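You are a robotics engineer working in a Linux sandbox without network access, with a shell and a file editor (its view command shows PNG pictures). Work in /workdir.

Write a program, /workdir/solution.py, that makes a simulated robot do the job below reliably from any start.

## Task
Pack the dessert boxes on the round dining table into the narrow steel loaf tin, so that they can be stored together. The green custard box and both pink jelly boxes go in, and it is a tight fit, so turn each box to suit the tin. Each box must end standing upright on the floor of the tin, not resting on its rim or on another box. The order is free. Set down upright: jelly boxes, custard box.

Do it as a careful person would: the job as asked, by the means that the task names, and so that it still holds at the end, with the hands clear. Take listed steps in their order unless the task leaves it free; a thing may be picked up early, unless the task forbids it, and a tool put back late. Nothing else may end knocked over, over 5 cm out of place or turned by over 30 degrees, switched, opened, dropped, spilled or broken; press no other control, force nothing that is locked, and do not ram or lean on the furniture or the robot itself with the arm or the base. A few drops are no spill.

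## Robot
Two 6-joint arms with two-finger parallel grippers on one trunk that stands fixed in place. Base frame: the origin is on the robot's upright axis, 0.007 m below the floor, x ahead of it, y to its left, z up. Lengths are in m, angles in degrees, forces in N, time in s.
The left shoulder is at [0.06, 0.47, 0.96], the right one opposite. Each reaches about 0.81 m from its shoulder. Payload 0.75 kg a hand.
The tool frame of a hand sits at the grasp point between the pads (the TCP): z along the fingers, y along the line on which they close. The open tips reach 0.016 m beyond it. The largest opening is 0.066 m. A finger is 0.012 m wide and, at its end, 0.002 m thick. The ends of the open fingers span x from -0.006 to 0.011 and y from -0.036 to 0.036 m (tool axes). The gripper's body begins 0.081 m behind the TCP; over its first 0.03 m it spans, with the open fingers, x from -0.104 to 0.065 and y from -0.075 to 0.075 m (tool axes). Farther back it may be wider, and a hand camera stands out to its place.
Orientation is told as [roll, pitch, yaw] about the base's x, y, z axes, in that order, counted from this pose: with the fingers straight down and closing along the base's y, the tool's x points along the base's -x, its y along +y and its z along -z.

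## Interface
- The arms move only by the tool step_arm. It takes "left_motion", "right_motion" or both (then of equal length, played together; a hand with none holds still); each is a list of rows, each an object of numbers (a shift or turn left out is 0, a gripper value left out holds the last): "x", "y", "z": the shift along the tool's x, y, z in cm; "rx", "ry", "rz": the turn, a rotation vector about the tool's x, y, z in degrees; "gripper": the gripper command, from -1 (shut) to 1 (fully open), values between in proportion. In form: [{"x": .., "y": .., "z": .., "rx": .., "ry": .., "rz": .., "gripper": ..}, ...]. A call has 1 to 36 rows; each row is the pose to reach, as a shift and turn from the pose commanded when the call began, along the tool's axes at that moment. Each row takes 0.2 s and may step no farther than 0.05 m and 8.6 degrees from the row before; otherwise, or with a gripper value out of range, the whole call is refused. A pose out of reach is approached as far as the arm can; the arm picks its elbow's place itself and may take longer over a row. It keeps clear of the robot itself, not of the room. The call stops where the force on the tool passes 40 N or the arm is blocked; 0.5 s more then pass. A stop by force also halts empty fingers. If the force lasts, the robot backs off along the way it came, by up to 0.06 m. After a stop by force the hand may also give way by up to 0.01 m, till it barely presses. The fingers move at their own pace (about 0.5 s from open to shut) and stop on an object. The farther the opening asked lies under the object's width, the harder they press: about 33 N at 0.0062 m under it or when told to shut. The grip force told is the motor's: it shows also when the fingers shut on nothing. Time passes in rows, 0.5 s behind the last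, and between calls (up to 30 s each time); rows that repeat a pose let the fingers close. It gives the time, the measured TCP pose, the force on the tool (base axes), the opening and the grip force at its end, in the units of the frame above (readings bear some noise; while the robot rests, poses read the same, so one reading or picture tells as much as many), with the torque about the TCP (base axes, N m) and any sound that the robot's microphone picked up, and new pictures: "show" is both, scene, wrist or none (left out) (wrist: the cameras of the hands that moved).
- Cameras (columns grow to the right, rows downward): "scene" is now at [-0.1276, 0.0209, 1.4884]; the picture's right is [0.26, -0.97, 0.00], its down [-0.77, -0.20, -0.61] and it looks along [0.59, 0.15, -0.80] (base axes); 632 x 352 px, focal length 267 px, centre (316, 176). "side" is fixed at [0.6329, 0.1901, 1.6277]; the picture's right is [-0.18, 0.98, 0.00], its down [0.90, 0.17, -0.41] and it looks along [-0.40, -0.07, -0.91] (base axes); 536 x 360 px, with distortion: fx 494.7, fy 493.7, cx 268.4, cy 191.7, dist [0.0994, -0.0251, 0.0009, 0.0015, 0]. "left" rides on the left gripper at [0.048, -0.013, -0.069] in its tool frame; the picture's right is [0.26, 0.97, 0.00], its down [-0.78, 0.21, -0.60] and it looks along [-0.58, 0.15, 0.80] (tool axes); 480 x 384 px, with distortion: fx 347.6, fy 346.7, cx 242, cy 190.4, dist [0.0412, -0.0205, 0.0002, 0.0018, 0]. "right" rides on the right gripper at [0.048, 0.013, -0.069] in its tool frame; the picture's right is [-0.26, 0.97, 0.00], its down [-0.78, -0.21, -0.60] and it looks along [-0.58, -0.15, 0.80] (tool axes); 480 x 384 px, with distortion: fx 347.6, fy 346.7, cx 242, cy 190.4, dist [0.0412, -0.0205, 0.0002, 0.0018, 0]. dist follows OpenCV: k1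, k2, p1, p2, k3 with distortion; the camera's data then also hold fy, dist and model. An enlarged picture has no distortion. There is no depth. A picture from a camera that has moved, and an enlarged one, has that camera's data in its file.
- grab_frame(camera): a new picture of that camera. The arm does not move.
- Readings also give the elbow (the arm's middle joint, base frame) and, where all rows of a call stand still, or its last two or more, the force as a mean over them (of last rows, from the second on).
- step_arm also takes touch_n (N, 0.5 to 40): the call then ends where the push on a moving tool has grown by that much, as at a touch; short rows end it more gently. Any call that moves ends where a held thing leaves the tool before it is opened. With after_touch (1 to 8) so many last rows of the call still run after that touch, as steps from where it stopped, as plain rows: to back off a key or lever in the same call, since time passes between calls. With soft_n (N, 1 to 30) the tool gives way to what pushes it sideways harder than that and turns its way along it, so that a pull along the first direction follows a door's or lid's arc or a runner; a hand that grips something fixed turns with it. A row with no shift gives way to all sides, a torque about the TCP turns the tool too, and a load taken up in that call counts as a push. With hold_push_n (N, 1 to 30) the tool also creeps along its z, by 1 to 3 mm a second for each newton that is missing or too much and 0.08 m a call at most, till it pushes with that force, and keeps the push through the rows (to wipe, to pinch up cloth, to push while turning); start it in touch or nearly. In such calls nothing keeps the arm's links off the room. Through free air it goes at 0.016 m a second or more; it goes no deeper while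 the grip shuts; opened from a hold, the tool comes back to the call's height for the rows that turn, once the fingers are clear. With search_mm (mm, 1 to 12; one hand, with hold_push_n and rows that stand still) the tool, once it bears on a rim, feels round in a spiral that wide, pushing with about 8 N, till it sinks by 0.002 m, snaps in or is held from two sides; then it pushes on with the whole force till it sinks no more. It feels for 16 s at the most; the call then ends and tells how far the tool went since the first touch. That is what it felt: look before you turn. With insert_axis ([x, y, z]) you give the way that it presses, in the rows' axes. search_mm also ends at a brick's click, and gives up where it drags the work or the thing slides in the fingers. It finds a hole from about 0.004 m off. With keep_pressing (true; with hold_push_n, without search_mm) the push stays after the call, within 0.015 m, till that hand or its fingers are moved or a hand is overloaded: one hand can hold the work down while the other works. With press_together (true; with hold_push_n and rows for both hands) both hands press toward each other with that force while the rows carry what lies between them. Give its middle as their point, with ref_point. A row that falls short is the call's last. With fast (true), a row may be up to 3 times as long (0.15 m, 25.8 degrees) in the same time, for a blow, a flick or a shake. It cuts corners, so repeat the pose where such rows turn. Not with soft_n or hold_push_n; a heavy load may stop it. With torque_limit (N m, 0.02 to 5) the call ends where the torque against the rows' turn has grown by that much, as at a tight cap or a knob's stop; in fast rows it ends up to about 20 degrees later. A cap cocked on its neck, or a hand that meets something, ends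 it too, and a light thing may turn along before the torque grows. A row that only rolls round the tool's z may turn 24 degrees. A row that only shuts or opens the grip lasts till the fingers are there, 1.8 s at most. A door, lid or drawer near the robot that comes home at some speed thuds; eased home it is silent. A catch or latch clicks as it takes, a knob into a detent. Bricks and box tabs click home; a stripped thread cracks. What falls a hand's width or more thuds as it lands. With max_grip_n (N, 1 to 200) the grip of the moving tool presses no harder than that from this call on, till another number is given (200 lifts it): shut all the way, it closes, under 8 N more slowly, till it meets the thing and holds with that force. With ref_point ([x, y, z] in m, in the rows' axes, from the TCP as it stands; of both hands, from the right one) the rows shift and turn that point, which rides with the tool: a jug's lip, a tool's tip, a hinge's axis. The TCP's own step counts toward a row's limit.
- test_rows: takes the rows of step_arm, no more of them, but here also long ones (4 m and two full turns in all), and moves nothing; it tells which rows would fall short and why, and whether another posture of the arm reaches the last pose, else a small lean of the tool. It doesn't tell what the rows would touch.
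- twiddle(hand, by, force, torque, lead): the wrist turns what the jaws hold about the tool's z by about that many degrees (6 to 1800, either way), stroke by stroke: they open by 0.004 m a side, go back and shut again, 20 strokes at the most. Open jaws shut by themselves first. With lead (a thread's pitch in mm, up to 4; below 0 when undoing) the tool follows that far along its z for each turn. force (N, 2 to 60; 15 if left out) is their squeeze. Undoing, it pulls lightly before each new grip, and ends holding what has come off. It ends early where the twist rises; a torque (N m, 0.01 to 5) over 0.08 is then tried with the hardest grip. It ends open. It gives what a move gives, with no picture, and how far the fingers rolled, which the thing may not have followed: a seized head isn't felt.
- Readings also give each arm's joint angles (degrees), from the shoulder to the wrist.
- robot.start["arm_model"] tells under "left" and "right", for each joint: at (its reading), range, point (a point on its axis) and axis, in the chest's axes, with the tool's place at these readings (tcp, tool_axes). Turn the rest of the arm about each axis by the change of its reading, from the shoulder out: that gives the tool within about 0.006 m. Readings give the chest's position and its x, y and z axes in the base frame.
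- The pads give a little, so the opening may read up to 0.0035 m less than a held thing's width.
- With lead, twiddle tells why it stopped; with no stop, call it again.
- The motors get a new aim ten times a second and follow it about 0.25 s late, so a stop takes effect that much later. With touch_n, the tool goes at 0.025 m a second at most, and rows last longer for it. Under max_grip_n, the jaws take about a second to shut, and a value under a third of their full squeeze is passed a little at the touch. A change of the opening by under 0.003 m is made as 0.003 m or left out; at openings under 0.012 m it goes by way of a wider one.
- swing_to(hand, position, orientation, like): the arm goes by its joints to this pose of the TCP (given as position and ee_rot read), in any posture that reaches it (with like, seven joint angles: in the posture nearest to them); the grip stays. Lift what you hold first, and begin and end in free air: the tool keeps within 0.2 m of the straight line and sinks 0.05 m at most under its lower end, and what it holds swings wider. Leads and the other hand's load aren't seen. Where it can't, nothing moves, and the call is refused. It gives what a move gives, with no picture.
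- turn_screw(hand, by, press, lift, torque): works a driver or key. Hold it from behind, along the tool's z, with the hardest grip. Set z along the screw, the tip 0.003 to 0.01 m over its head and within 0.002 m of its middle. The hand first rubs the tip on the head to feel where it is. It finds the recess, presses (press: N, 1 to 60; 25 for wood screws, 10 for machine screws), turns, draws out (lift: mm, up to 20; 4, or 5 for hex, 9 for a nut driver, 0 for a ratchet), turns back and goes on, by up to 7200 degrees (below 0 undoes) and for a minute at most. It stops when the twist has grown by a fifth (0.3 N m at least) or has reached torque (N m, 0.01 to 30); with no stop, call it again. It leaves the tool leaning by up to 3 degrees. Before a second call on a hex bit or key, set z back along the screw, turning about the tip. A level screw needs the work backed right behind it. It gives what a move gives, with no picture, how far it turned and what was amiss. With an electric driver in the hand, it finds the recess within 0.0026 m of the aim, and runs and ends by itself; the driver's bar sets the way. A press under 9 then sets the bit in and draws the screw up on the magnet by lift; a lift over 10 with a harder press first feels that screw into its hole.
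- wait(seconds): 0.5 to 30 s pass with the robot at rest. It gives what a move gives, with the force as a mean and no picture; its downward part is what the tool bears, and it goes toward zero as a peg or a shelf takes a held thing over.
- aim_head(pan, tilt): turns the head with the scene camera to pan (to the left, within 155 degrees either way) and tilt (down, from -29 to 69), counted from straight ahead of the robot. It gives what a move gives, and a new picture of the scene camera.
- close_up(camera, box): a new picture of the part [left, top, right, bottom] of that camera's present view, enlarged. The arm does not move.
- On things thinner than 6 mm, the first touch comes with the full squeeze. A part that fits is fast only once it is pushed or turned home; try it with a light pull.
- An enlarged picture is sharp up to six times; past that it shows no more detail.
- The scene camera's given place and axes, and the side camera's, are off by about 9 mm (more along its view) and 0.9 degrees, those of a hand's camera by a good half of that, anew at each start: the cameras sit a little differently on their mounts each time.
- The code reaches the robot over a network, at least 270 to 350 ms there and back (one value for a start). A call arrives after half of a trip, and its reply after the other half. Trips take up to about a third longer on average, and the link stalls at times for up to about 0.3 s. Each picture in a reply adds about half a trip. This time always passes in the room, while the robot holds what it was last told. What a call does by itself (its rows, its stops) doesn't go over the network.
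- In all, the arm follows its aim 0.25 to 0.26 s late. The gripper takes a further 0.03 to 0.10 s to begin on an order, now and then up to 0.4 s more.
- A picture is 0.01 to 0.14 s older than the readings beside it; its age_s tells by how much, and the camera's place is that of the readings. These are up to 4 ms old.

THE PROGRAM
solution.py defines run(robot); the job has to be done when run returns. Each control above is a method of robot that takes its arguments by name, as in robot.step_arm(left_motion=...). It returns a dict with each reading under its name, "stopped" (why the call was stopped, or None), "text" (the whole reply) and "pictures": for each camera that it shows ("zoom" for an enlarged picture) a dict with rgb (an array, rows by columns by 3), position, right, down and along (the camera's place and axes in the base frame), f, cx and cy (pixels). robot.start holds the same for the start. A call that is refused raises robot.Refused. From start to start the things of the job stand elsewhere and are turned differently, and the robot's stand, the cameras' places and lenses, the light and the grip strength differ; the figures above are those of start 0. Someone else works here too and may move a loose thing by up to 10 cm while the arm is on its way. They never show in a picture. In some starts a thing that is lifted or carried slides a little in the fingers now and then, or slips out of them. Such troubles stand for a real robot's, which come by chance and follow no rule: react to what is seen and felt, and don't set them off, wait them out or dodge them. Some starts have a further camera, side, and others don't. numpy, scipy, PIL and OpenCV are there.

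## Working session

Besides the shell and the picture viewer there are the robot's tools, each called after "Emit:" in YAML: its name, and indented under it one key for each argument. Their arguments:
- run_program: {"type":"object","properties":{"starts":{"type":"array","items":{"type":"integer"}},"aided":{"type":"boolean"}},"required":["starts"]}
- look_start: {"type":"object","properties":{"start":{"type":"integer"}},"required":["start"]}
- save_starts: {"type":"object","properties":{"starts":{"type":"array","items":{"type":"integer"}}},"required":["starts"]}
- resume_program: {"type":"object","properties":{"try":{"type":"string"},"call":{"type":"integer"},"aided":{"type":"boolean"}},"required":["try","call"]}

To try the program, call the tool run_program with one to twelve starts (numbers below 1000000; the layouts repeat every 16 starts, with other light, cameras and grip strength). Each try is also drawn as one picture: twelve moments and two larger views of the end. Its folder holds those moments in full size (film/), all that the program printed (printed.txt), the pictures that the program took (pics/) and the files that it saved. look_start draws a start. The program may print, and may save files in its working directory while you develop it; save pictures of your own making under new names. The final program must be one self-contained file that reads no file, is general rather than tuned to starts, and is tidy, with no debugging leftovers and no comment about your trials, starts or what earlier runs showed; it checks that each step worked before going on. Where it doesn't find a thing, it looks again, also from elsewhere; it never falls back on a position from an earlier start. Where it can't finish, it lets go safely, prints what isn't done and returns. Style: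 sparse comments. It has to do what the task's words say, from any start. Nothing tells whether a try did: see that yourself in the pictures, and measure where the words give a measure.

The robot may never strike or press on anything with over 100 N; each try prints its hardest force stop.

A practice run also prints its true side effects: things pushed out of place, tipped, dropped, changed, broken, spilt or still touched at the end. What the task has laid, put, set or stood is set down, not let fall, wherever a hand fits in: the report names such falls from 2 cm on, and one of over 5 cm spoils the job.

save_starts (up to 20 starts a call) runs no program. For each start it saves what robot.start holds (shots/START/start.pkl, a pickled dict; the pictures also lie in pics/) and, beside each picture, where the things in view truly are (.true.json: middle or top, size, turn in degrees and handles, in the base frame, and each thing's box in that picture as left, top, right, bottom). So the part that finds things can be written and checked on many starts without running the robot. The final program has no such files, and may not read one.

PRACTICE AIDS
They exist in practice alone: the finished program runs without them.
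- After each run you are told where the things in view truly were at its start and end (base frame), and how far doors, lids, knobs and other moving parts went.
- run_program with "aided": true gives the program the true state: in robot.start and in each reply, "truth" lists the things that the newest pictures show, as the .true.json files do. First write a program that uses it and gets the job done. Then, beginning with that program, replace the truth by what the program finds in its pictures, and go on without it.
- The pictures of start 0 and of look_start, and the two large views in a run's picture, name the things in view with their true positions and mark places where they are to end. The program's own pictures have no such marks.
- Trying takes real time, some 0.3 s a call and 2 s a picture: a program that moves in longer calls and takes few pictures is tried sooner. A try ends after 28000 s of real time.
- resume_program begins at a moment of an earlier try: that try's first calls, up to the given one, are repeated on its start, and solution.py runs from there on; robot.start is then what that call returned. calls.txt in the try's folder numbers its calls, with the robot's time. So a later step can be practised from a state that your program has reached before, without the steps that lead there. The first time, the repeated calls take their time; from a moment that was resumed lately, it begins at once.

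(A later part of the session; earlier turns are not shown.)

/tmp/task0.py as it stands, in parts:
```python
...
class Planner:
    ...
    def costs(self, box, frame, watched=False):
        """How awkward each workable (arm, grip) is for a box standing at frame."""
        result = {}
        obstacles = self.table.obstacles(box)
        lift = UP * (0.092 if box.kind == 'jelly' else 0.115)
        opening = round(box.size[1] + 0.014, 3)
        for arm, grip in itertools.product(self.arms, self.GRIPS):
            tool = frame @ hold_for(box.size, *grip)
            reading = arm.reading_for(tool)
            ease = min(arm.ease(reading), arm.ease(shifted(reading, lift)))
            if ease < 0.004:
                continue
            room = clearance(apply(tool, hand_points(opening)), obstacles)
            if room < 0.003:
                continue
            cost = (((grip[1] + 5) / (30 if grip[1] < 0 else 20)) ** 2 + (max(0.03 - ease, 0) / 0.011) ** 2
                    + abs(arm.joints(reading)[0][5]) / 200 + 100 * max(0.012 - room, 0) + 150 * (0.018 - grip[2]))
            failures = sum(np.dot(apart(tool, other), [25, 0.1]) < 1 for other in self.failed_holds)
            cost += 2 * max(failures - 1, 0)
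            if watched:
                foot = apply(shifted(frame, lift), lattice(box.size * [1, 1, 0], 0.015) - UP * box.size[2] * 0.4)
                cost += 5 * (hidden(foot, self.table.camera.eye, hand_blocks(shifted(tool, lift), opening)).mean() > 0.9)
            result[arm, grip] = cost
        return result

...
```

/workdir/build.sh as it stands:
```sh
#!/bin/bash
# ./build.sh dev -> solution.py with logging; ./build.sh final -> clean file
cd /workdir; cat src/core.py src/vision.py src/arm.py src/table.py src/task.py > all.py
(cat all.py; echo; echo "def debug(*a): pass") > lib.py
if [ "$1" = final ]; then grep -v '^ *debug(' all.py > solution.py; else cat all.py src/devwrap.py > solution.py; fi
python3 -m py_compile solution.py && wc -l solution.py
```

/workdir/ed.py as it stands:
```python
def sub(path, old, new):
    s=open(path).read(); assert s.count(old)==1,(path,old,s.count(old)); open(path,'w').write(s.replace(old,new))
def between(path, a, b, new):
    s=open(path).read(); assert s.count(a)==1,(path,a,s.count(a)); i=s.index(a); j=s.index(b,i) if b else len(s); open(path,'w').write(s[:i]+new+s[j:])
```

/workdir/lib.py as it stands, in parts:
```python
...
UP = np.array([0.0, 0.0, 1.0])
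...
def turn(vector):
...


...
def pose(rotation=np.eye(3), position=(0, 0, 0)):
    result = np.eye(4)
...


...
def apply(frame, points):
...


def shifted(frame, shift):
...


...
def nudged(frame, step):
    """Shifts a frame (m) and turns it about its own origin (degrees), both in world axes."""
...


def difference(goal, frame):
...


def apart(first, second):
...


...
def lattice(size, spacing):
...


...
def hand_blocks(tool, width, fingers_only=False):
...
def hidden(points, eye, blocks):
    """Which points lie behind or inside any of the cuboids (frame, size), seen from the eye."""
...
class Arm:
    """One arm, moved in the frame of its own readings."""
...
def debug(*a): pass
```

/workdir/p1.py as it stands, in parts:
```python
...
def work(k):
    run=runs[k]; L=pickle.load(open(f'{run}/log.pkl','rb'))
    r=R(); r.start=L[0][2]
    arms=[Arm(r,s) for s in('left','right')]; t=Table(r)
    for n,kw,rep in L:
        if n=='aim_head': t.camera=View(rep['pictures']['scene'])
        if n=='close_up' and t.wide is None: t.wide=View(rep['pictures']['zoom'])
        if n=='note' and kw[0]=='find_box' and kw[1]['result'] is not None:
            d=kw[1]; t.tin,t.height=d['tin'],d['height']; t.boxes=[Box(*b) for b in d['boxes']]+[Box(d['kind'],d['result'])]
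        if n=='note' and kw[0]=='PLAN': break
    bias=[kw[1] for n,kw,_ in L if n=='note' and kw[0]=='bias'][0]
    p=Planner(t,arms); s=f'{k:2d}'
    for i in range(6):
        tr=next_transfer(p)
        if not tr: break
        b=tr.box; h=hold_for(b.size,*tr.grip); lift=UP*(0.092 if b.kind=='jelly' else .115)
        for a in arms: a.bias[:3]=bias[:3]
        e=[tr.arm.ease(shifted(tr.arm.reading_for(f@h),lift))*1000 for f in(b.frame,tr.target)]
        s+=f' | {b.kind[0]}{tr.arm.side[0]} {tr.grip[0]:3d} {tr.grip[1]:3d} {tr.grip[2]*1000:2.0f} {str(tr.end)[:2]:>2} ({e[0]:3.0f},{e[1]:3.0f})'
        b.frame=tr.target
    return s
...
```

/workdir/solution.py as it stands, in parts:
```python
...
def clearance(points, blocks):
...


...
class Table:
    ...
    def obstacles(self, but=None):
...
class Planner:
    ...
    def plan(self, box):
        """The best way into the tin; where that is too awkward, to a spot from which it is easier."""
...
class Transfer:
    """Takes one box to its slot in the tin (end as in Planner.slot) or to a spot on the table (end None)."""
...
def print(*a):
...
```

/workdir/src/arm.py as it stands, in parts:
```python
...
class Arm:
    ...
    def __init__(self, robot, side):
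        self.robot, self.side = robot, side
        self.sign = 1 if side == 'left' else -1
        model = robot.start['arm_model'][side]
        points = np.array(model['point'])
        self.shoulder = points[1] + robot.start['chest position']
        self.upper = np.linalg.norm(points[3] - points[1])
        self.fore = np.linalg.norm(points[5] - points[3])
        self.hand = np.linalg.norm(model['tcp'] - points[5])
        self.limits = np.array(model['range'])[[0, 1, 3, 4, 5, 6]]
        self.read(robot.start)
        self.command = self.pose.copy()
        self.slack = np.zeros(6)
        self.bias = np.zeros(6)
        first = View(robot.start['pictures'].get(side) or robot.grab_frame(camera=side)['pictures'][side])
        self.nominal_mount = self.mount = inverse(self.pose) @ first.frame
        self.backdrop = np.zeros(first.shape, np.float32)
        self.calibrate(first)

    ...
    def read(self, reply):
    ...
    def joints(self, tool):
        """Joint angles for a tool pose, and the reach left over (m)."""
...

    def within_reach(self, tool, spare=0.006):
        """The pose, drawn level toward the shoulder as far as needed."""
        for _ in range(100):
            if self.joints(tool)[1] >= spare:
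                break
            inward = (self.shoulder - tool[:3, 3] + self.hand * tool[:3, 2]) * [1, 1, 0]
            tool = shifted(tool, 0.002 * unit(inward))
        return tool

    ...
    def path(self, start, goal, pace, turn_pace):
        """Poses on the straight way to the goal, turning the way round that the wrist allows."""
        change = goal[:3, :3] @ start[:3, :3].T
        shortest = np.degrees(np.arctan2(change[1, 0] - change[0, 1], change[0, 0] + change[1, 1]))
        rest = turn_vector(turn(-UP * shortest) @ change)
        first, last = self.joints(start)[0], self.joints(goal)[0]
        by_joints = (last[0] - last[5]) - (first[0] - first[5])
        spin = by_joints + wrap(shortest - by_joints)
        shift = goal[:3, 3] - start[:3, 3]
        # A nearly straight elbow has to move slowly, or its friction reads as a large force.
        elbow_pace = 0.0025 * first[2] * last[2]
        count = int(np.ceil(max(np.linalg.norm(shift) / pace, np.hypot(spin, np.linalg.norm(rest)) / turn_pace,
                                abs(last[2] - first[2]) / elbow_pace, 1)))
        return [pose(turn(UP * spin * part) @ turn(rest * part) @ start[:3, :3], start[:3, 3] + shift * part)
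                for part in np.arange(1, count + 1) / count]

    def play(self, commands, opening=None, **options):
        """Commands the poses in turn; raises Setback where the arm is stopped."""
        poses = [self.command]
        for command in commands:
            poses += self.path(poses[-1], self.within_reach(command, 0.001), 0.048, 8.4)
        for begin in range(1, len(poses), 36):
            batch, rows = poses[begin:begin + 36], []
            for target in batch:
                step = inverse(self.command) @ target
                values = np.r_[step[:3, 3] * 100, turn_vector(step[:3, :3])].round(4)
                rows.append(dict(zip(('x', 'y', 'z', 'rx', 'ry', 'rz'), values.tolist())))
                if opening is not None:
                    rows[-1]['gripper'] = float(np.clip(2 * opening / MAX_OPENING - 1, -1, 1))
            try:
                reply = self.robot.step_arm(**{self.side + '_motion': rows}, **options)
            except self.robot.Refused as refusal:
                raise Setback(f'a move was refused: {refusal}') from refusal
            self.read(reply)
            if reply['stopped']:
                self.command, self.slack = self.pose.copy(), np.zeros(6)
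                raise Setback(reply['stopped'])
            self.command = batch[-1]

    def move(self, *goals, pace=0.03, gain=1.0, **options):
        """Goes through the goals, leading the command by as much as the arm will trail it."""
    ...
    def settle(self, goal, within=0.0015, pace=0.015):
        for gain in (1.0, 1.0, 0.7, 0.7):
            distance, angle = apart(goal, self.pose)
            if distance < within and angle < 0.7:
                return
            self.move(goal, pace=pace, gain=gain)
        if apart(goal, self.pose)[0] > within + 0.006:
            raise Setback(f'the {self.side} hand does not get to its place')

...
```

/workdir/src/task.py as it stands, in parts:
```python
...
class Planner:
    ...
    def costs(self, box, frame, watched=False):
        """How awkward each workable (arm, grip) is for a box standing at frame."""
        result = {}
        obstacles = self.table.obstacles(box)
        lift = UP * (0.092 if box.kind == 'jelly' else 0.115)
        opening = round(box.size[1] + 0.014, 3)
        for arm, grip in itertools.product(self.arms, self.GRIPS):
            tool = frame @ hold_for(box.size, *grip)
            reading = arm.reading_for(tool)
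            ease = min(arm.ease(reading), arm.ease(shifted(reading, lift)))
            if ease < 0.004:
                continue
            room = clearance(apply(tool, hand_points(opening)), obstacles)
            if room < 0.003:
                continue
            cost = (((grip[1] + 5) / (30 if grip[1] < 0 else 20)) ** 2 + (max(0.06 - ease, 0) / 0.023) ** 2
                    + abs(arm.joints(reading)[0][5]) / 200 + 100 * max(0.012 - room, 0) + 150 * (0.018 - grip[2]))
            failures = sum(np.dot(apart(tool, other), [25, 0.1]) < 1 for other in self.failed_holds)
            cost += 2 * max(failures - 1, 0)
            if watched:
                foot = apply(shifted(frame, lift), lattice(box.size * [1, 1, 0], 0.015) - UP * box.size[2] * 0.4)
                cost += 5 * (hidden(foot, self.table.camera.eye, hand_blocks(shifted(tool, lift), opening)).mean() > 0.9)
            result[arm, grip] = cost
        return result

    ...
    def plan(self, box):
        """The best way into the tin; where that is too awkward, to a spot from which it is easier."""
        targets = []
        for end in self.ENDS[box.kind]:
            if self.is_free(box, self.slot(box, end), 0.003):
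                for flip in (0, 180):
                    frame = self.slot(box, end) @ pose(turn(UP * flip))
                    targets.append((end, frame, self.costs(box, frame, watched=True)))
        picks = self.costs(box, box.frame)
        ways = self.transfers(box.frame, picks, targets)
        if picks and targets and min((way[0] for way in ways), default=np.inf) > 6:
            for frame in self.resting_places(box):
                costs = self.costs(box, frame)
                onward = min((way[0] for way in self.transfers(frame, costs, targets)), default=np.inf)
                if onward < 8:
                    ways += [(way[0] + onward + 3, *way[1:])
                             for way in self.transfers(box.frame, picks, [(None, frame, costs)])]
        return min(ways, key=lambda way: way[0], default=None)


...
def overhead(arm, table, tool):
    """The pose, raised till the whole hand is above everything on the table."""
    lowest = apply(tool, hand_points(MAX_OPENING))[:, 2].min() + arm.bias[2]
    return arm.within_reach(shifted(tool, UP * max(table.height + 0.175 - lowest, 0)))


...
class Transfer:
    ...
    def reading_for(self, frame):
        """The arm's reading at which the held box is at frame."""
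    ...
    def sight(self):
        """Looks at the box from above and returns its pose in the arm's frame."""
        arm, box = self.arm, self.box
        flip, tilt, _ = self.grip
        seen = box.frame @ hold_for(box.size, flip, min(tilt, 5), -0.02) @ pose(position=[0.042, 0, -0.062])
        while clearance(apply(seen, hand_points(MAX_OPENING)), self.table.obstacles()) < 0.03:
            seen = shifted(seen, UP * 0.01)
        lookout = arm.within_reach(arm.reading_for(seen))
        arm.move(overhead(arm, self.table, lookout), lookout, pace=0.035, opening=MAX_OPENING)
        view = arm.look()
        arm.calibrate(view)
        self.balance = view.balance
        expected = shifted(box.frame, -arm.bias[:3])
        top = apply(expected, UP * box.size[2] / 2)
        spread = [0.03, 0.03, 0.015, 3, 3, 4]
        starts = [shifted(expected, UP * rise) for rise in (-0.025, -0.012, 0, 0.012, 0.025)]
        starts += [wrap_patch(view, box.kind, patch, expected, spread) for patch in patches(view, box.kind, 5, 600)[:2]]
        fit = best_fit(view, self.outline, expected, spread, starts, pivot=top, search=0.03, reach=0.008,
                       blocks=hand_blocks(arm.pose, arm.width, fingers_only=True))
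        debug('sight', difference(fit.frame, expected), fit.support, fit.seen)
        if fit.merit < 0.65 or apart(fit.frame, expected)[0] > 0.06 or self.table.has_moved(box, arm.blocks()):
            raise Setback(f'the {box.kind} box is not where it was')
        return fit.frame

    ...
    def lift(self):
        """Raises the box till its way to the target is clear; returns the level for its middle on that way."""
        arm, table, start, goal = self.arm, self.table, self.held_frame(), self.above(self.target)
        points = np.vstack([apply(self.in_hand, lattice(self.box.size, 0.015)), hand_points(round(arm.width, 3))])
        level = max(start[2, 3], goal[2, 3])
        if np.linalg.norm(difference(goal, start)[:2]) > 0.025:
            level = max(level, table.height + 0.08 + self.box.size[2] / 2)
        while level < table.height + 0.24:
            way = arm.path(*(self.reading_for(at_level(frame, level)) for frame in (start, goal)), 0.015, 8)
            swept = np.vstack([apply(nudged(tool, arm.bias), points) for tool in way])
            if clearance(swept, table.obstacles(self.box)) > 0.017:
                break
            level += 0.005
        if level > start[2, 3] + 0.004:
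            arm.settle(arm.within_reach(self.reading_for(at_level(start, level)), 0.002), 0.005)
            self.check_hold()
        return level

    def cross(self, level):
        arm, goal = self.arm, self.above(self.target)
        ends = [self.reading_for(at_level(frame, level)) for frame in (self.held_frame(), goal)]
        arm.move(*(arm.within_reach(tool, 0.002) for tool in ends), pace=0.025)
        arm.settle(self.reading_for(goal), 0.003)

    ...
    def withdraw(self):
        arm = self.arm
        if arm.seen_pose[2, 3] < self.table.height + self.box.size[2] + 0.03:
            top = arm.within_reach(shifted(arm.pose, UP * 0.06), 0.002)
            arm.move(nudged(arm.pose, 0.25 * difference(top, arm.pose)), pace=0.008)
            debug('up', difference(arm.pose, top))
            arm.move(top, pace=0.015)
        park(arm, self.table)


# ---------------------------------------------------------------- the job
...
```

```bash
cd /workdir && cp /tmp/task0.py src/task.py && cp -r src src_v2 && python3 - <<'EOF'
from ed import *
sub('src/task.py','''            cost = (((grip[1] + 5) / (30 if grip[1] < 0 else 20)) ** 2 + (max(0.03 - ease, 0) / 0.011) ** 2
                    + abs(arm.joints(reading)[0][5]) / 200 + 100 * max(0.012 - room, 0) + 150 * (0.018 - grip[2]))
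            failures = sum(np.dot(apart(tool, other), [25, 0.1]) < 1 for other in self.failed_holds)
            cost += 2 * max(failures - 1, 0)
            if watched:
                foot = apply(shifted(frame, lift), lattice(box.size * [1, 1, 0], 0.015) - UP * box.size[2] * 0.4)
                cost += 5 * (hidden(foot, self.table.camera.eye, hand_blocks(shifted(tool, lift), opening)).mean() > 0.9)
            result[arm, grip] = cost
''','''            _, tilt, depth = grip
            slant = ((tilt + 5) / (30 if tilt < 0 else 20)) ** 2
            stretch = (max(0.03 - ease, 0) / 0.011) ** 2 + (200 if arm.stiff else 20) * max(0.045 - ease, 0)
            twist = abs(arm.joints(reading)[0][5]) / 200
            cramp = 100 * max(0.012 - room, 0) + 150 * (0.018 - depth)
            failures = sum(np.dot(apart(tool, other), [25, 0.1]) < 1 for other in self.failed_holds)
            blind = watched and hidden(foot, self.table.camera.eye,
                                       hand_blocks(shifted(tool, lift), opening)).mean() > 0.9
            result[arm, grip] = slant + stretch + twist + cramp + 2 * max(failures - 1, 0) + 5 * blind
''')
sub('src/task.py','''        opening = round(box.size[1] + 0.014, 3)
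        for arm, grip''','''        opening = round(box.size[1] + 0.014, 3)
        foot = apply(shifted(frame, lift), lattice(box.size * [1, 1, 0], 0.015) - UP * box.size[2] * 0.4)
        for arm, grip''')
sub('src/task.py','''    return arm.within_reach(shifted(tool, UP * max(table.height + 0.175 - lowest, 0)))''',
 '''    return arm.within_reach(shifted(tool, UP * max(table.height + 0.175 - lowest, 0)), 0.04)''')
sub('src/task.py','arm.within_reach(arm.reading_for(seen))','arm.within_reach(arm.reading_for(seen), 0.03)')
sub('src/arm.py','def within_reach(self, tool, spare=0.006):','def within_reach(self, tool, spare=0.002):')
s=open('src/task.py').read()
s=s.replace('level)), 0.002), 0.005)','level))), 0.005)').replace('arm.within_reach(tool, 0.002)','arm.within_reach(tool)').replace('UP * 0.06), 0.002)','UP * 0.06))')
open('src/task.py','w').write(s)
sub('src/arm.py','''        self.bias = np.zeros(6)
''','''        self.bias = np.zeros(6)
        self.stiff = False
''')
sub('src/arm.py','elbow_pace = 0.0025 * first[2] * last[2]','elbow_pace = (0.001 if self.stiff else 0.0025) * first[2] * last[2]')
sub('src/arm.py','''                self.command, self.slack = self.pose.copy(), np.zeros(6)
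''','''                self.command, self.slack = self.pose.copy(), np.zeros(6)
                self.stiff |= self.joints(self.pose)[1] < 0.045
''')
sub('src/arm.py','if distance < within and angle < 0.7:','if distance < within and angle < max(0.7, 300 * within):')
sub('src/task.py','''            arm.move(nudged(arm.pose, 0.25 * difference(top, arm.pose)), pace=0.008)
            debug('up', difference(arm.pose, top))
            arm.move(top, pace=0.015)
''','''            try:
                arm.move(nudged(arm.pose, 0.25 * difference(top, arm.pose)), pace=0.008)
                arm.move(top, pace=0.015)
            except Setback:
                arm.move(top, pace=0.004)
''')
EOF
grep -n "within_reach" src/*.py; ./build.sh dev; python3 p1.py
```

```text
src/arm.py:89:    def within_reach(self, tool, spare=0.002):
src/arm.py:124:            poses += self.path(poses[-1], self.within_reach(command, 0.001), 0.048, 8.4)
src/task.py:106:    return arm.within_reach(shifted(tool, UP * max(table.height + 0.175 - lowest, 0)), 0.04)
src/task.py:164:        lookout = arm.within_reach(arm.reading_for(seen), 0.03)
src/task.py:269:            arm.settle(arm.within_reach(self.reading_for(at_level(start, level))), 0.005)
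src/task.py:276:        arm.move(*(arm.within_reach(tool) for tool in ends), pace=0.025)
src/task.py:385:            top = arm.within_reach(shifted(arm.pose, UP * 0.06))
1305 solution.py
 0 | jl   0   0 18  1 (100,107) | jr   0   5 18 No ( 33, 81) | jl   0   0 18 -1 ( 32, 63) | cl 180  -5 18  0 ( 39, 77)
 1 | jl   0   0 18  1 (102, 99) | jr   0   0 18 -1 ( 93, 52) | cl 180   0 18  0 ( 28, 58)
 2 | jl   0   0 18  1 (103, 84) | jr   0   0 18 -1 (101, 64) | cl   0 -25 18  0 ( 30, 88)
 3 | jl   0   0 18  1 (105, 85) | jr 180   0 18 -1 ( 94, 57) | cl   0 -20 18  0 ( 28, 78)
 4 | jl   0   0 18  1 ( 96,105) | jr 180   0 18 -1 ( 84, 26) | cl 180  -5 18  0 ( 61, 78)
 5 | jl 180   0 18  1 (104, 92) | jr   0   5 18 No ( 35, 85) | jl 180 -20  3 -1 ( 25, 53) | cl   0 -20 18  0 ( 30, 95)
 6 | jl   0   0 18  1 ( 92, 51) | jr   0   0 18 -1 ( 77, 34) | cl   0 -40 18  0 ( 29, 81)
 7 | jl   0   0 18  1 ( 96,105) | jr   0   0 18 -1 ( 80, 12) | cl 180  -5 18  0 ( 55, 80)
 8 | jl   0   0 18  1 (101, 87) | jr 180   5 18 No ( 32, 78) | jl   0 -15  3 -1 ( 50, 27) | cl   0 -25 18  0 ( 29, 94)
 9 | jl   0   0 18  1 (103, 92) | jr   0   0 18 -1 ( 83, 17) | cl   0 -20 18  0 ( 33, 96)
10 | jl   0   0 18  1 (106, 97) | jr 180   0 18 -1 (104, 70) | cl 180   5 18  0 ( 27, 61)
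11 | jl   0   0 18  1 (100,103) | jr   0 -15  3 -1 ( 82, 16) | cl 180   0 18  0 ( 34, 79)
12 | jr   0   0 18 -1 ( 87, 41) | jl   0   0 18  1 ( 98,104) | cl 180   0 18  0 ( 45, 73)
13 | jl   0   0 18  1 (105,107) | jr   0   0 18 No ( 36, 87) | jl 180 -15  3 -1 ( 45, 73) | cl 180   0 18  0 ( 33, 81)
14 | jl   0   0 18  1 (108, 87) | jr 180   0 18 -1 (103, 68) | cl   0 -20 18  0 ( 30, 78)
15 | jl   0   0 18  1 (107, 93) | jr   0   0 18 -1 ( 81, 33) | cl   0 -15 18  0 ( 43, 59)
```

```bash
cd /workdir && python3 - <<'EOF'
from ed import *
sub('src/task.py','(200 if arm.stiff else 20)','(250 if arm.stiff else 50)')
sub('src/task.py','way[0] + onward + 3','way[0] + onward + 2')
EOF
./build.sh dev; python3 p1.py; sed -i 's/^    p=Planner(t,arms); /    for a in arms: a.stiff=len(sys.argv)>1\n    p=Planner(t,arms); /' p1.py; python3 p1.py stiff
```

```text
1305 solution.py
 0 | jl   0   0 18  1 (100,107) | jr 180 -10 18 No ( 47, 68) | jl   0   0 18 -1 ( 45, 63) | cl 180   0 18  0 ( 49, 88)
 1 | jl   0   0 18  1 (102, 99) | jr   0   0 18 -1 ( 93, 52) | cl 180   5 18  0 ( 39, 72)
 2 | jl   0   0 18  1 (103, 84) | jr   0   0 18 -1 (101, 64) | cl   0 -30 18  0 ( 40, 94)
 3 | jl   0   0 18  1 (105, 85) | jr 180   0 18 -1 ( 94, 57) | cl   0 -25 18  0 ( 39, 86)
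 4 | jl   0   0 18  1 ( 96,105) | jr 180   0 18 -1 ( 84, 26) | cl 180  -5 18  0 ( 61, 78)
 5 | jl 180   0 18  1 (104, 92) | jr 180 -10 18 No ( 48, 78) | jl 180 -20  3 -1 ( 47, 53) | cl   0 -25 18  0 ( 39,100)
 6 | jl   0   0 18  1 ( 92, 51) | jr   0   0 18 -1 ( 77, 34) | cl   0 -40 18  0 ( 29, 81)
 7 | jl   0   0 18  1 ( 96,105) | jr   0   0 18 -1 ( 80, 12) | cl 180  -5 18  0 ( 55, 80)
 8 | jl   0   0 18  1 (101, 87) | jr   0 -10 18 No ( 46, 81) | jl   0 -15  3 -1 ( 50, 27) | cl   0 -30 18  0 ( 38, 96)
 9 | jl   0   0 18  1 (103, 92) | jr   0   0 18 -1 ( 83, 17) | cl   0 -25 18  0 ( 42, 99)
10 | jl   0   0 18  1 (106, 97) | jr 180   0 18 -1 (104, 70) | cl   0 -15 18  0 ( 50, 63)
11 | jl   0   0 18  1 (100,103) | jr   0 -15  3 -1 ( 82, 16) | cl 180   5 18  0 ( 44, 91)
12 | jl   0   0 18  1 ( 98,104) | jr   0   0 18 -1 ( 87, 41) | cl 180   0 18  0 ( 45, 73)
13 | jl   0   0 18  1 (105,107) | jr 180  -5 18 No ( 49, 86) | jl 180 -15  3 -1 ( 45, 73) | cl 180   5 18  0 ( 43, 94)
14 | jl   0   0 18  1 (108, 87) | jr 180   0 18 -1 (103, 68) | cl   0 -25 18  0 ( 40, 85)
15 | jl   0   0 18  1 (107, 93) | jr   0   0 18 -1 ( 81, 33) | cl   0 -15 18  0 ( 43, 59)
 0 | jl   0   0 18  1 (100,107) | jr 180 -10 18 No ( 47, 68) | jl   0   0 18 -1 ( 45, 63) | cl 180   0 18  0 ( 49, 88)
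 1 | jl   0   0 18  1 (102, 99) | jr   0   0 18 -1 ( 93, 52) | cl   0 -10 18  0 ( 51, 58)
 2 | jl   0   0 18  1 (103, 84) | jr   0   0 18 -1 (101, 64) | cl   0 -35 18  0 ( 50, 85)
 3 | jl   0   0 18  1 (105, 85) | jr 180   0 18 -1 ( 94, 57) | cl   0 -30 18  0 ( 50, 90)
 4 | jl   0   0 18  1 ( 96,105) | jr 180   0 18 -1 ( 84, 26) | cl 180  -5 18  0 ( 61, 78)
 5 | jl 180   0 18  1 (104, 92) | jr 180 -10 18 No ( 48, 78) | jl 180 -20  3 -1 ( 47, 53) | cl   0 -30 18  0 ( 48, 95)
 6 | jl   0   0 18  1 ( 92, 51) | jr   0   0 18 -1 ( 77, 34) | cl   0 -50 18  0 ( 48, 65)
 7 | jl   0   0 18  1 ( 96,105) | jr   0  20  3 -1 ( 90, 43) | cl 180  -5 18  0 ( 55, 80)
 8 | jl   0   0 18  1 (101, 87) | jr   0 -40  3 -1 ( 63, 41) | cl   0 -35 18  0 ( 47, 89)
 9 | jl   0   0 18  1 (103, 92) | jr 180 -15  3 -1 ( 97, 39) | cl   0 -30 18  0 ( 51, 93)
10 | jl   0   0 18  1 (106, 97) | jr 180   0 18 -1 (104, 70) | cl   0 -15 18  0 ( 50, 63)
11 | jl   0   0 18  1 (100,103) | jr 180  30  3 -1 ( 74, 45) | cl 180   5 18  0 ( 44, 91)
12 | jl   0   0 18  1 ( 98,104) | jr   0   0 18 -1 ( 87, 41) | cl 180   0 18  0 ( 45, 73)
13 | jl   0   0 18  1 (105,107) | jr 180  -5 18 No ( 49, 86) | jl 180 -15  3 -1 ( 45, 73) | cl   0 -10 18  0 ( 52, 77)
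14 | jl   0   0 18  1 (108, 87) | jr 180   0 18 -1 (103, 68) | cl   0 -30 18  0 ( 51, 92)
15 | jl   0   0 18  1 (107, 93) | jr   0   0 18 -1 ( 81, 33) | cl   0 -20 18  0 ( 55, 65)
```

```bash
cd /workdir && cat > src/fake.py <<'EOF'

_nt=next_transfer; _done=set()
def next_transfer(planner):
    t=_nt(planner)
    rng=np.random.default_rng(int(abs(planner.table.tin[0,3])*1e7)+len(_done))
    key=sum(map(planner.table.in_tin,planner.table.boxes))
    if t is None or key in _done: return t
    _done.add(key); true=t.box.frame
    for _ in range(30):
        a=rng.uniform(0,6.28); d=rng.choice([0.012,0.025,0.05,0.09])
        step=np.array([d*np.cos(a),d*np.sin(a),0,0,0,rng.choice([0,1])*rng.uniform(-25,25)])
        t.box.frame=nudged(true,step)
        if clearance(apply(t.box.frame,lattice(t.box.size,0.015)),planner.table.obstacles(t.box))<0.01: continue
        p=planner.plan(t.box)
        if p:
            print('FAKE',t.box.kind,step.round(3)); return Transfer(planner,t.box,*p[1:])
    t.box.frame=true
    return t
EOF
./build.sh dev; cat src/fake.py >> solution.py
```

```text
1305 solution.py
```

Emit:
run_program:
  starts: [64,66,69,71,73,74]
  aided: true

```text
start 64: the program ran to its end; ended at 453 s after 333 calls; force stops 0; side effects: none; picture: runs/009_start64/film.png
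truly, at the start (base frame, m): jelly powder box middle [0.413, 0.368, 0.801], turned 7.0 degrees; loaf tin top [0.389, 0.144, 0.76], turned 7.0 degrees; jelly powder box middle [0.465, -0.069, 0.801], turned 7.0 degrees; custard powder box middle [0.511, 0.219, 0.821], turned -83.0 degrees; loaf tin middle [0.389, 0.144, 0.791], turned 7.0 degrees; kitchen timer dial middle [0.711, -0.019, 0.804], turned to 0.0 degrees (shut 0.0, open 355.0); kitchen timer middle [0.711, -0.019, 0.774], turned -83.0 degrees
truly, at the end (base frame, m): jelly powder box middle [0.381, 0.213, 0.805], turned 6.0 degrees; loaf tin top [0.39, 0.143, 0.76], turned 7.0 degrees; jelly powder box middle [0.397, 0.069, 0.805], turned 7.0 degrees; custard powder box middle [0.39, 0.139, 0.825], turned -82.0 degrees; loaf tin middle [0.39, 0.143, 0.791], turned 7.0 degrees
truly, parts that move: kitchen timer dial turns from 0 (shut) to 355 (open) degrees: 0 at the start, 0 to 0 on the way, 0 at the end
FAKE jelly [ 0.018 -0.017  0.     0.     0.    13.758]
Looking again: the jelly box is not where it was
FAKE jelly [-0.076  0.049  0.     0.     0.    -0.   ]
Looking again: the jelly box is not where it was
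!! 101 ['stopped in row 6 (right hand): the held thing left the tool; the commanded pose is now the measured one']
Looking again: stopped in row 6 (right hand): the held thing left the tool; the commanded pose is now the measured one
FAKE custard [0.012 0.022 0.    0.    0.    2.942]
Looking again: the custard box is not where it was
!! 237 ['stopped in row 7 (left hand): the held thing left the tool; the commanded pose is now the measured one']
Looking again: stopped in row 7 (left hand): the held thing left the tool; the commanded pose is now the measured one
!! 267 ['stopped in row 6 (left hand): the held thing left the tool; the commanded pose is now the measured one']
Looking again: stopped in row 6 (left hand): the held thing left the tool; the commanded pose is now the measured one
All three boxes stand in the tin.
cpu 60

start 66: the program ran to its end; ended at 307 s after 241 calls; force stops 0; side effects: none; picture: runs/009_start66/film.png
truly, at the start (base frame, m): jelly powder box middle [0.43, 0.245, 0.792], turned -3.0 degrees; loaf tin top [0.367, 0.028, 0.751], turned -3.0 degrees; jelly powder box middle [0.404, -0.194, 0.792], turned -3.0 degrees; custard powder box middle [0.5, 0.081, 0.812], turned -93.0 degrees; loaf tin middle [0.367, 0.028, 0.782], turned -3.0 degrees; kitchen timer dial middle [0.655, -0.189, 0.795], turned to 0.0 degrees (shut 0.0, open 355.0); kitchen timer middle [0.655, -0.189, 0.764], turned -93.0 degrees
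truly, at the end (base frame, m): jelly powder box middle [0.368, 0.101, 0.796], turned -4.0 degrees; loaf tin top [0.367, 0.028, 0.751], turned -3.0 degrees; jelly powder box middle [0.363, -0.043, 0.796], turned -4.0 degrees; custard powder box middle [0.367, 0.027, 0.816], turned -93.0 degrees
truly, parts that move: kitchen timer dial turns from 0 (shut) to 355 (open) degrees: 0 at the start, 0 to 0 on the way, 0 at the end
FAKE jelly [-0.071  0.055  0.     0.     0.    14.309]
Looking again: the jelly box is not where it was
FAKE jelly [-0.01  -0.007  0.     0.     0.     5.368]
Looking again: the jelly box is not where it was
!! 101 ['stopped in row 7 (right hand): the held thing left the tool; the commanded pose is now the measured one']
Looking again: stopped in row 7 (right hand): the held thing left the tool; the commanded pose is now the measured one
FAKE custard [-0.023  0.01   0.     0.     0.    -0.   ]
Looking again: the custard box is not where it was
All three boxes stand in the tin.
cpu 35

start 69: the program ran to its end; ended at 380 s after 271 calls; force stops 0; side effects: none; picture: runs/009_start69/film.png
truly, at the start (base frame, m): jelly powder box middle [0.468, 0.339, 0.794], turned 4.0 degrees; loaf tin top [0.432, 0.117, 0.753], turned 4.0 degrees; jelly powder box middle [0.496, -0.1, 0.794], turned 4.0 degrees; custard powder box middle [0.558, 0.185, 0.814], turned -86.0 degrees; loaf tin middle [0.432, 0.117, 0.784], turned 4.0 degrees
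truly, at the end (base frame, m): jelly powder box middle [0.427, 0.189, 0.798], turned 3.0 degrees; loaf tin top [0.432, 0.117, 0.753], turned 4.0 degrees; jelly powder box middle [0.438, 0.043, 0.798], turned 3.0 degrees; custard powder box middle [0.432, 0.119, 0.818], turned -86.0 degrees
truly, parts that move: kitchen timer dial turns from 0 (shut) to 355 (open) degrees: 0 at the start, 0 to 0 on the way, 0 at the end
FAKE jelly [-0.055 -0.071  0.     0.     0.    -0.   ]
Looking again: the jelly box is not where it was
FAKE jelly [ 2.0000e-03  1.2000e-02  0.0000e+00  0.0000e+00  0.0000e+00 -1.9892e+01]
Looking again: the jelly box is not where it was
FAKE custard [-0.    -0.012  0.     0.     0.    -0.   ]
Looking again: the custard box is not where it was
All three boxes stand in the tin.
cpu 47

start 71: the program ran to its end; ended at 293 s after 213 calls; force stops 0; side effects: none; picture: runs/009_start71/film.png
truly, at the start (base frame, m): jelly powder box middle [0.375, 0.33, 0.801], turned 2.0 degrees; loaf tin top [0.333, 0.108, 0.76], turned 2.0 degrees; jelly powder box middle [0.391, -0.11, 0.801], turned 2.0 degrees; custard powder box middle [0.461, 0.173, 0.821], turned -88.0 degrees; loaf tin middle [0.333, 0.108, 0.791], turned 2.0 degrees; kitchen timer dial middle [0.64, -0.081, 0.804], turned to 0.0 degrees (shut 0.0, open 355.0); kitchen timer middle [0.64, -0.081, 0.773], turned -88.0 degrees; round dining table middle [0.633, 0.119, 0.379], turned -88.0 degrees
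truly, at the end (base frame, m): jelly powder box middle [0.33, 0.181, 0.805], turned 2.0 degrees; loaf tin top [0.333, 0.108, 0.76], turned 2.0 degrees; jelly powder box middle [0.335, 0.038, 0.805], turned 3.0 degrees; custard powder box middle [0.332, 0.11, 0.825], turned -87.0 degrees
truly, parts that move: kitchen timer dial turns from 0 (shut) to 355 (open) degrees: 0 at the start, 0 to 0 on the way, 0 at the end
FAKE jelly [7.0000e-03 2.4000e-02 0.0000e+00 0.0000e+00 0.0000e+00 1.2228e+01]
Looking again: the jelly box is not where it was
FAKE jelly [-0.018  0.017  0.     0.     0.     0.   ]
Looking again: the jelly box is not where it was
FAKE custard [-0.005  0.05   0.     0.     0.    -0.231]
Looking again: the custard box is not where it was
All three boxes stand in the tin.
cpu 44

start 73: the program ran to its end; ended at 373 s after 286 calls; force stops 0; side effects: none; picture: runs/009_start73/film.png
truly, at the start (base frame, m): jelly powder box middle [0.447, 0.289, 0.797], turned -2.0 degrees; loaf tin top [0.388, 0.072, 0.756], turned -2.0 degrees; jelly powder box middle [0.429, -0.15, 0.797], turned -2.0 degrees; custard powder box middle [0.52, 0.126, 0.817], turned -92.0 degrees; loaf tin middle [0.388, 0.072, 0.787], turned -2.0 degrees; kitchen timer dial middle [0.679, -0.141, 0.8], turned to 0.0 degrees (shut 0.0, open 355.0); kitchen timer middle [0.679, -0.141, 0.769], turned -92.0 degrees
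truly, at the end (base frame, m): jelly powder box middle [0.39, 0.143, 0.801], turned -3.0 degrees; loaf tin top [0.388, 0.071, 0.756], turned -2.0 degrees; jelly powder box middle [0.382, -0.003, 0.801], turned -2.0 degrees; custard powder box middle [0.39, 0.07, 0.821], turned -92.0 degrees
truly, parts that move: kitchen timer dial turns from 0 (shut) to 355 (open) degrees: 0 at the start, 0 to 0 on the way, 0 at the end
FAKE jelly [ -0.018   0.046   0.      0.      0.    -16.045]
Looking again: the jelly box is not where it was
FAKE jelly [0.07  0.057 0.    0.    0.    0.   ]
Looking again: the jelly box is not where it was
Looking again: the jelly box meets something on its way down
FAKE custard [-0.004 -0.05   0.     0.     0.    -0.613]
Looking again: the custard box is not where it was
All three boxes stand in the tin.
cpu 36

start 74: the program ran to its end; ended at 274 s after 197 calls; force stops 0; side effects: none; picture: runs/009_start74/film.png
truly, at the start (base frame, m): jelly powder box middle [0.381, 0.262, 0.791], turned 0.0 degrees; loaf tin top [0.331, 0.042, 0.75], turned 0.0 degrees; jelly powder box middle [0.381, -0.178, 0.791], turned 0.0 degrees; custard powder box middle [0.461, 0.102, 0.811], turned -90.0 degrees; loaf tin middle [0.331, 0.042, 0.781], turned 0.0 degrees; kitchen timer dial middle [0.631, -0.158, 0.794], turned to 0.0 degrees (shut 0.0, open 355.0); kitchen timer middle [0.631, -0.158, 0.763], turned -90.0 degrees
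truly, at the end (base frame, m): jelly powder box middle [0.333, 0.114, 0.795], turned -1.0 degrees; loaf tin top [0.331, 0.042, 0.75], turned 0.0 degrees; jelly powder box middle [0.332, -0.03, 0.795], turned 0.0 degrees; custard powder box middle [0.332, 0.041, 0.815], turned -89.0 degrees
truly, parts that move: kitchen timer dial turns from 0 (shut) to 355 (open) degrees: 0 at the start, 0 to 0 on the way, 0 at the end
FAKE jelly [-0.008  0.049  0.     0.     0.    -0.   ]
Looking again: the jelly box is not where it was
FAKE jelly [ 0.001 -0.05   0.     0.     0.    -0.117]
Looking again: the jelly box is not where it was
FAKE custard [ 0.048  0.076  0.     0.     0.    -7.169]
Looking again: the custard box is not where it was
All three boxes stand in the tin.
cpu 31
```

```bash
cd /workdir && grep -n -B32 -A3 "meets something" runs/009_start73/dbg.txt
```

```text
50-Looking again: the jelly box is not where it was
51- #82 tin <393 53 772 y87.6> 0.989 8
52- #83 box custard <526 108 801 y87.7> 0.998 0.421
53- #84 box jelly <433 -170 784 y-2.4> 1 0.495
54- #85 box jelly <395 124 788 y-3.6> 0.992 0.297
55- #85 PLAN jelly 5.51 right 0 0 0.018 -1 <390 -20 786 y-2.4>
56- #87 sight [-1.3 11.8 1.3|1.5 -0.9 1.4] 1 5.55
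57- #88 moved [-0.8 0.3 1.0|-0.2 0.4 0.1] 1 6.46
58- #90 approach 0.053 [-0.7 -2.3 -0.9|-0.1 -0.6 -0.1] 0.998 4
59- #93 approach 0.048 [0.1 -0.4 0.3|-0.0 -0.3 0.1] 0.999 3.83
60- #97 approach 0 [-0.6 -0.8 -0.7|-0.1 0.4 0.0] 0.991 4.13
61- #97 bias [9.2 -26.6 -13.1|-1.3 1.4 -1.4]
62- #99 hold [1.4 0.3 -0.4|-1.1 -0.6 -0.1] 1 4.15 0.0271
63- #101 tin <393 53 772 y87.6> 0.99 8
64- #102 box custard <526 108 801 y87.7> 0.999 0.424
65- #103 box jelly <395 124 788 y-3.6> 0.989 0.213
66- #106 hold [0.1 0.0 0.1|0.1 -0.4 0.1] 1 4.1 0.0271
67- #109 hold [-0.2 -0.1 0.1|-0.2 0.2 -0.1] 0.998 4.12 0.0271
68- #110 rim [-0.7 0.0 0.0|0.0 -0.0 -0.2] 1 7.25
69- #110 held [2.8 0.3 0.4|-0.6 0.9 0.1] 1 4.42 off [1.4 1.3 0.6|-1.0 1.2 0.2]
70- #114 hold [-0.1 -0.1 0.1|-0.1 0.1 -0.1] 0.997 4.12 0.0271
71- #115 rim [-0.6 0.1 0.0|0.0 -0.0 -0.3] 0.996 7.25
72- #115 held [2.6 0.0 0.4|-0.4 0.7 0.1] 0.997 4.54 off [0.2 0.1 0.3|0.2 -0.3 -0.4]
73- #116 lower 0.0751 [-0.3 -1.4 -1.3|-0.1 -0.2 0.2] -0.6
74- #117 lower 0.0634 [-0.8 0.2 6.3|0.4 -0.2 0.1] 3.1
75- #118 lower 0.0634 [-0.1 1.0 6.0|0.5 -0.2 0.2] -3.1
76- #121 hold [0.0 -0.0 -0.0|-0.0 0.0 -0.0] 0.997 4.12 0.0271
77- #125 hold [0.3 -0.0 -0.2|0.1 -0.3 0.1] 1 4.11 0.0271
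78- #126 lower 0.02 [0.1 0.2 0.0|-0.1 -0.1 -0.1] 3.4
79- #127 lower 0.012 [-1.0 0.3 -0.8|-0.0 0.3 0.4] 4.3
80- #128 hold [0.0 0.0 -0.1|0.0 -0.0 0.0] 1 4.11 0.0271
81- #135 touch 10.8 8.5 6.3 3.8 1.3 0.6 0.1 -0.1 [-0.5 1.4 -0.1|0.4 0.1 0.3]
82:Looking again: the jelly box meets something on its way down
83- #143 tin <393 53 772 y87.6> 0.992 8
84- #144 box custard <526 108 801 y87.8> 1 0.394
85- #145 box jelly <428 -170 783 y-2.1> 1 0.493
```

```bash
cd /workdir && cat > cmd.py <<'EOF'
import sys,pickle
from lib import *
np.set_printoptions(precision=2,suppress=True,linewidth=170)
class R: pass
run=sys.argv[1]; a0,b0=int(sys.argv[2]),int(sys.argv[3])
L=[x for x in pickle.load(open(f'runs/{run}/log.pkl','rb')) if x[0]!='note']
r=R(); r.start=L[0][2]; A={s:Arm(r,s) for s in('left','right')}
for i,(n,k,rep) in enumerate(L):
    for s,a in A.items():
        if n=='step_arm' and s+'_motion' in k:
            w=k[s+'_motion'][-1]
            a.command=a.command@pose(turn([w['rx'],w['ry'],w['rz']]),np.array([w['x'],w['y'],w['z']])/100)
            a.read(rep)
            if rep['stopped']: a.command=a.pose.copy()
            if a0<=i<=b0: print(i,len(k[s+'_motion']),a.pose[:3,3]*1000,(a.command[:3,3]-a.pose[:3,3])*1000,a.joints(a.pose)[0],a.joints(a.command)[0]-a.joints(a.pose)[0],a.force)
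EOF
python3 cmd.py 009_start73 111 120; python3 tr.py 009_start73 114 115;  python3 tr.py 009_start73 121 121; grep -h "lower" runs/00[89]*/dbg.txt | python3 -c "
import sys,re,numpy as np
z=np.array([float(re.search(r'\[(.*?)\|',l).group(1).split()[2]) for l in sys.stdin]); print(len(z),np.percentile(z,[1,10,50,90,97,99,100]),(z>6).sum())"
```

```text
111 3 [377.4   5.1 905.1] [ 0.49  1.58 19.32] [56.02 48.   44.18  0.63 85.37 57.17] [ 0.11 -2.18  0.47 -0.17 -0.45  0.28] [20.8 30.3  1.1]
112 2 [377.8   5.7 910. ] [ 0.46  1.9  22.73] [56.19 47.27 44.64  0.13 84.87 57.85] [ 0.11 -2.4   0.25 -0.12 -0.32 -0.17] [ 2.8  3.4 -7.8]
113 2 [378.3   6.2 914.2] [-0.06  1.48 21.72] [56.19 46.87 44.6   0.1  84.81 57.73] [ 0.1  -2.19  0.04 -0.04  0.   -0.37] [10.4 13.5 -3.8]
116 3 [377.8   5.  900.6] [0.01 0.43 4.85] [56.18 47.02 46.92  0.06 82.66 57.13] [-0.02 -0.38 -0.2   0.12  0.22 -0.17] [ 4.6  7.6 -0.6]
117 3 [377.3   6.4 896.5] [ 0.92  0.44 -1.47] [56.21 46.94 47.87  0.33 81.36 57.22] [-0.06  0.4  -0.47  0.02  0.15 -0.12] [ 5.9 11.7  3.1]
118 2 [378.    7.2 896.2] [ 2.22  1.28 -4.78] [56.17 47.18 47.47  0.39 81.43 57.07] [-0.07  0.97 -0.91 -0.13  0.04  0.07] [-17.1 -23.5  -3.1]
119 1 [378.2   7.1 896.2] [ 2.02  1.38 -4.78] [56.15 47.19 47.45  0.39 81.44 57.05] [-0.04  0.96 -0.89 -0.13  0.03  0.09] [-16.47 -23.48  -2.71]
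120 3 [378.7   7.8 911.9] [ 1.72  0.98 14.06] [56.18 47.13 44.57  0.3  84.33 57.1 ] [-0.07 -1.14 -0.48 -0.05  0.22  0.05] [16.2 23.5  1.6]
114 grab_frame {'j': [[390, 143, 801], [383, -1, 887]], 'c': [[520, 126, 817]], 't': [[388, 71, 787]]}
115 close_up {'j': [[390, 143, 801], [383, -1, 887]], 'c': [[520, 126, 817]], 't': [[388, 71, 787]]}
121 grab_frame {'j': [[390, 143, 801], [384, 0, 885]], 'c': [[520, 126, 817]], 't': [[388, 71, 787]]}
445 [-3.556 -1.2    0.2    2.7    5.768  7.88  10.8  ] 12
```

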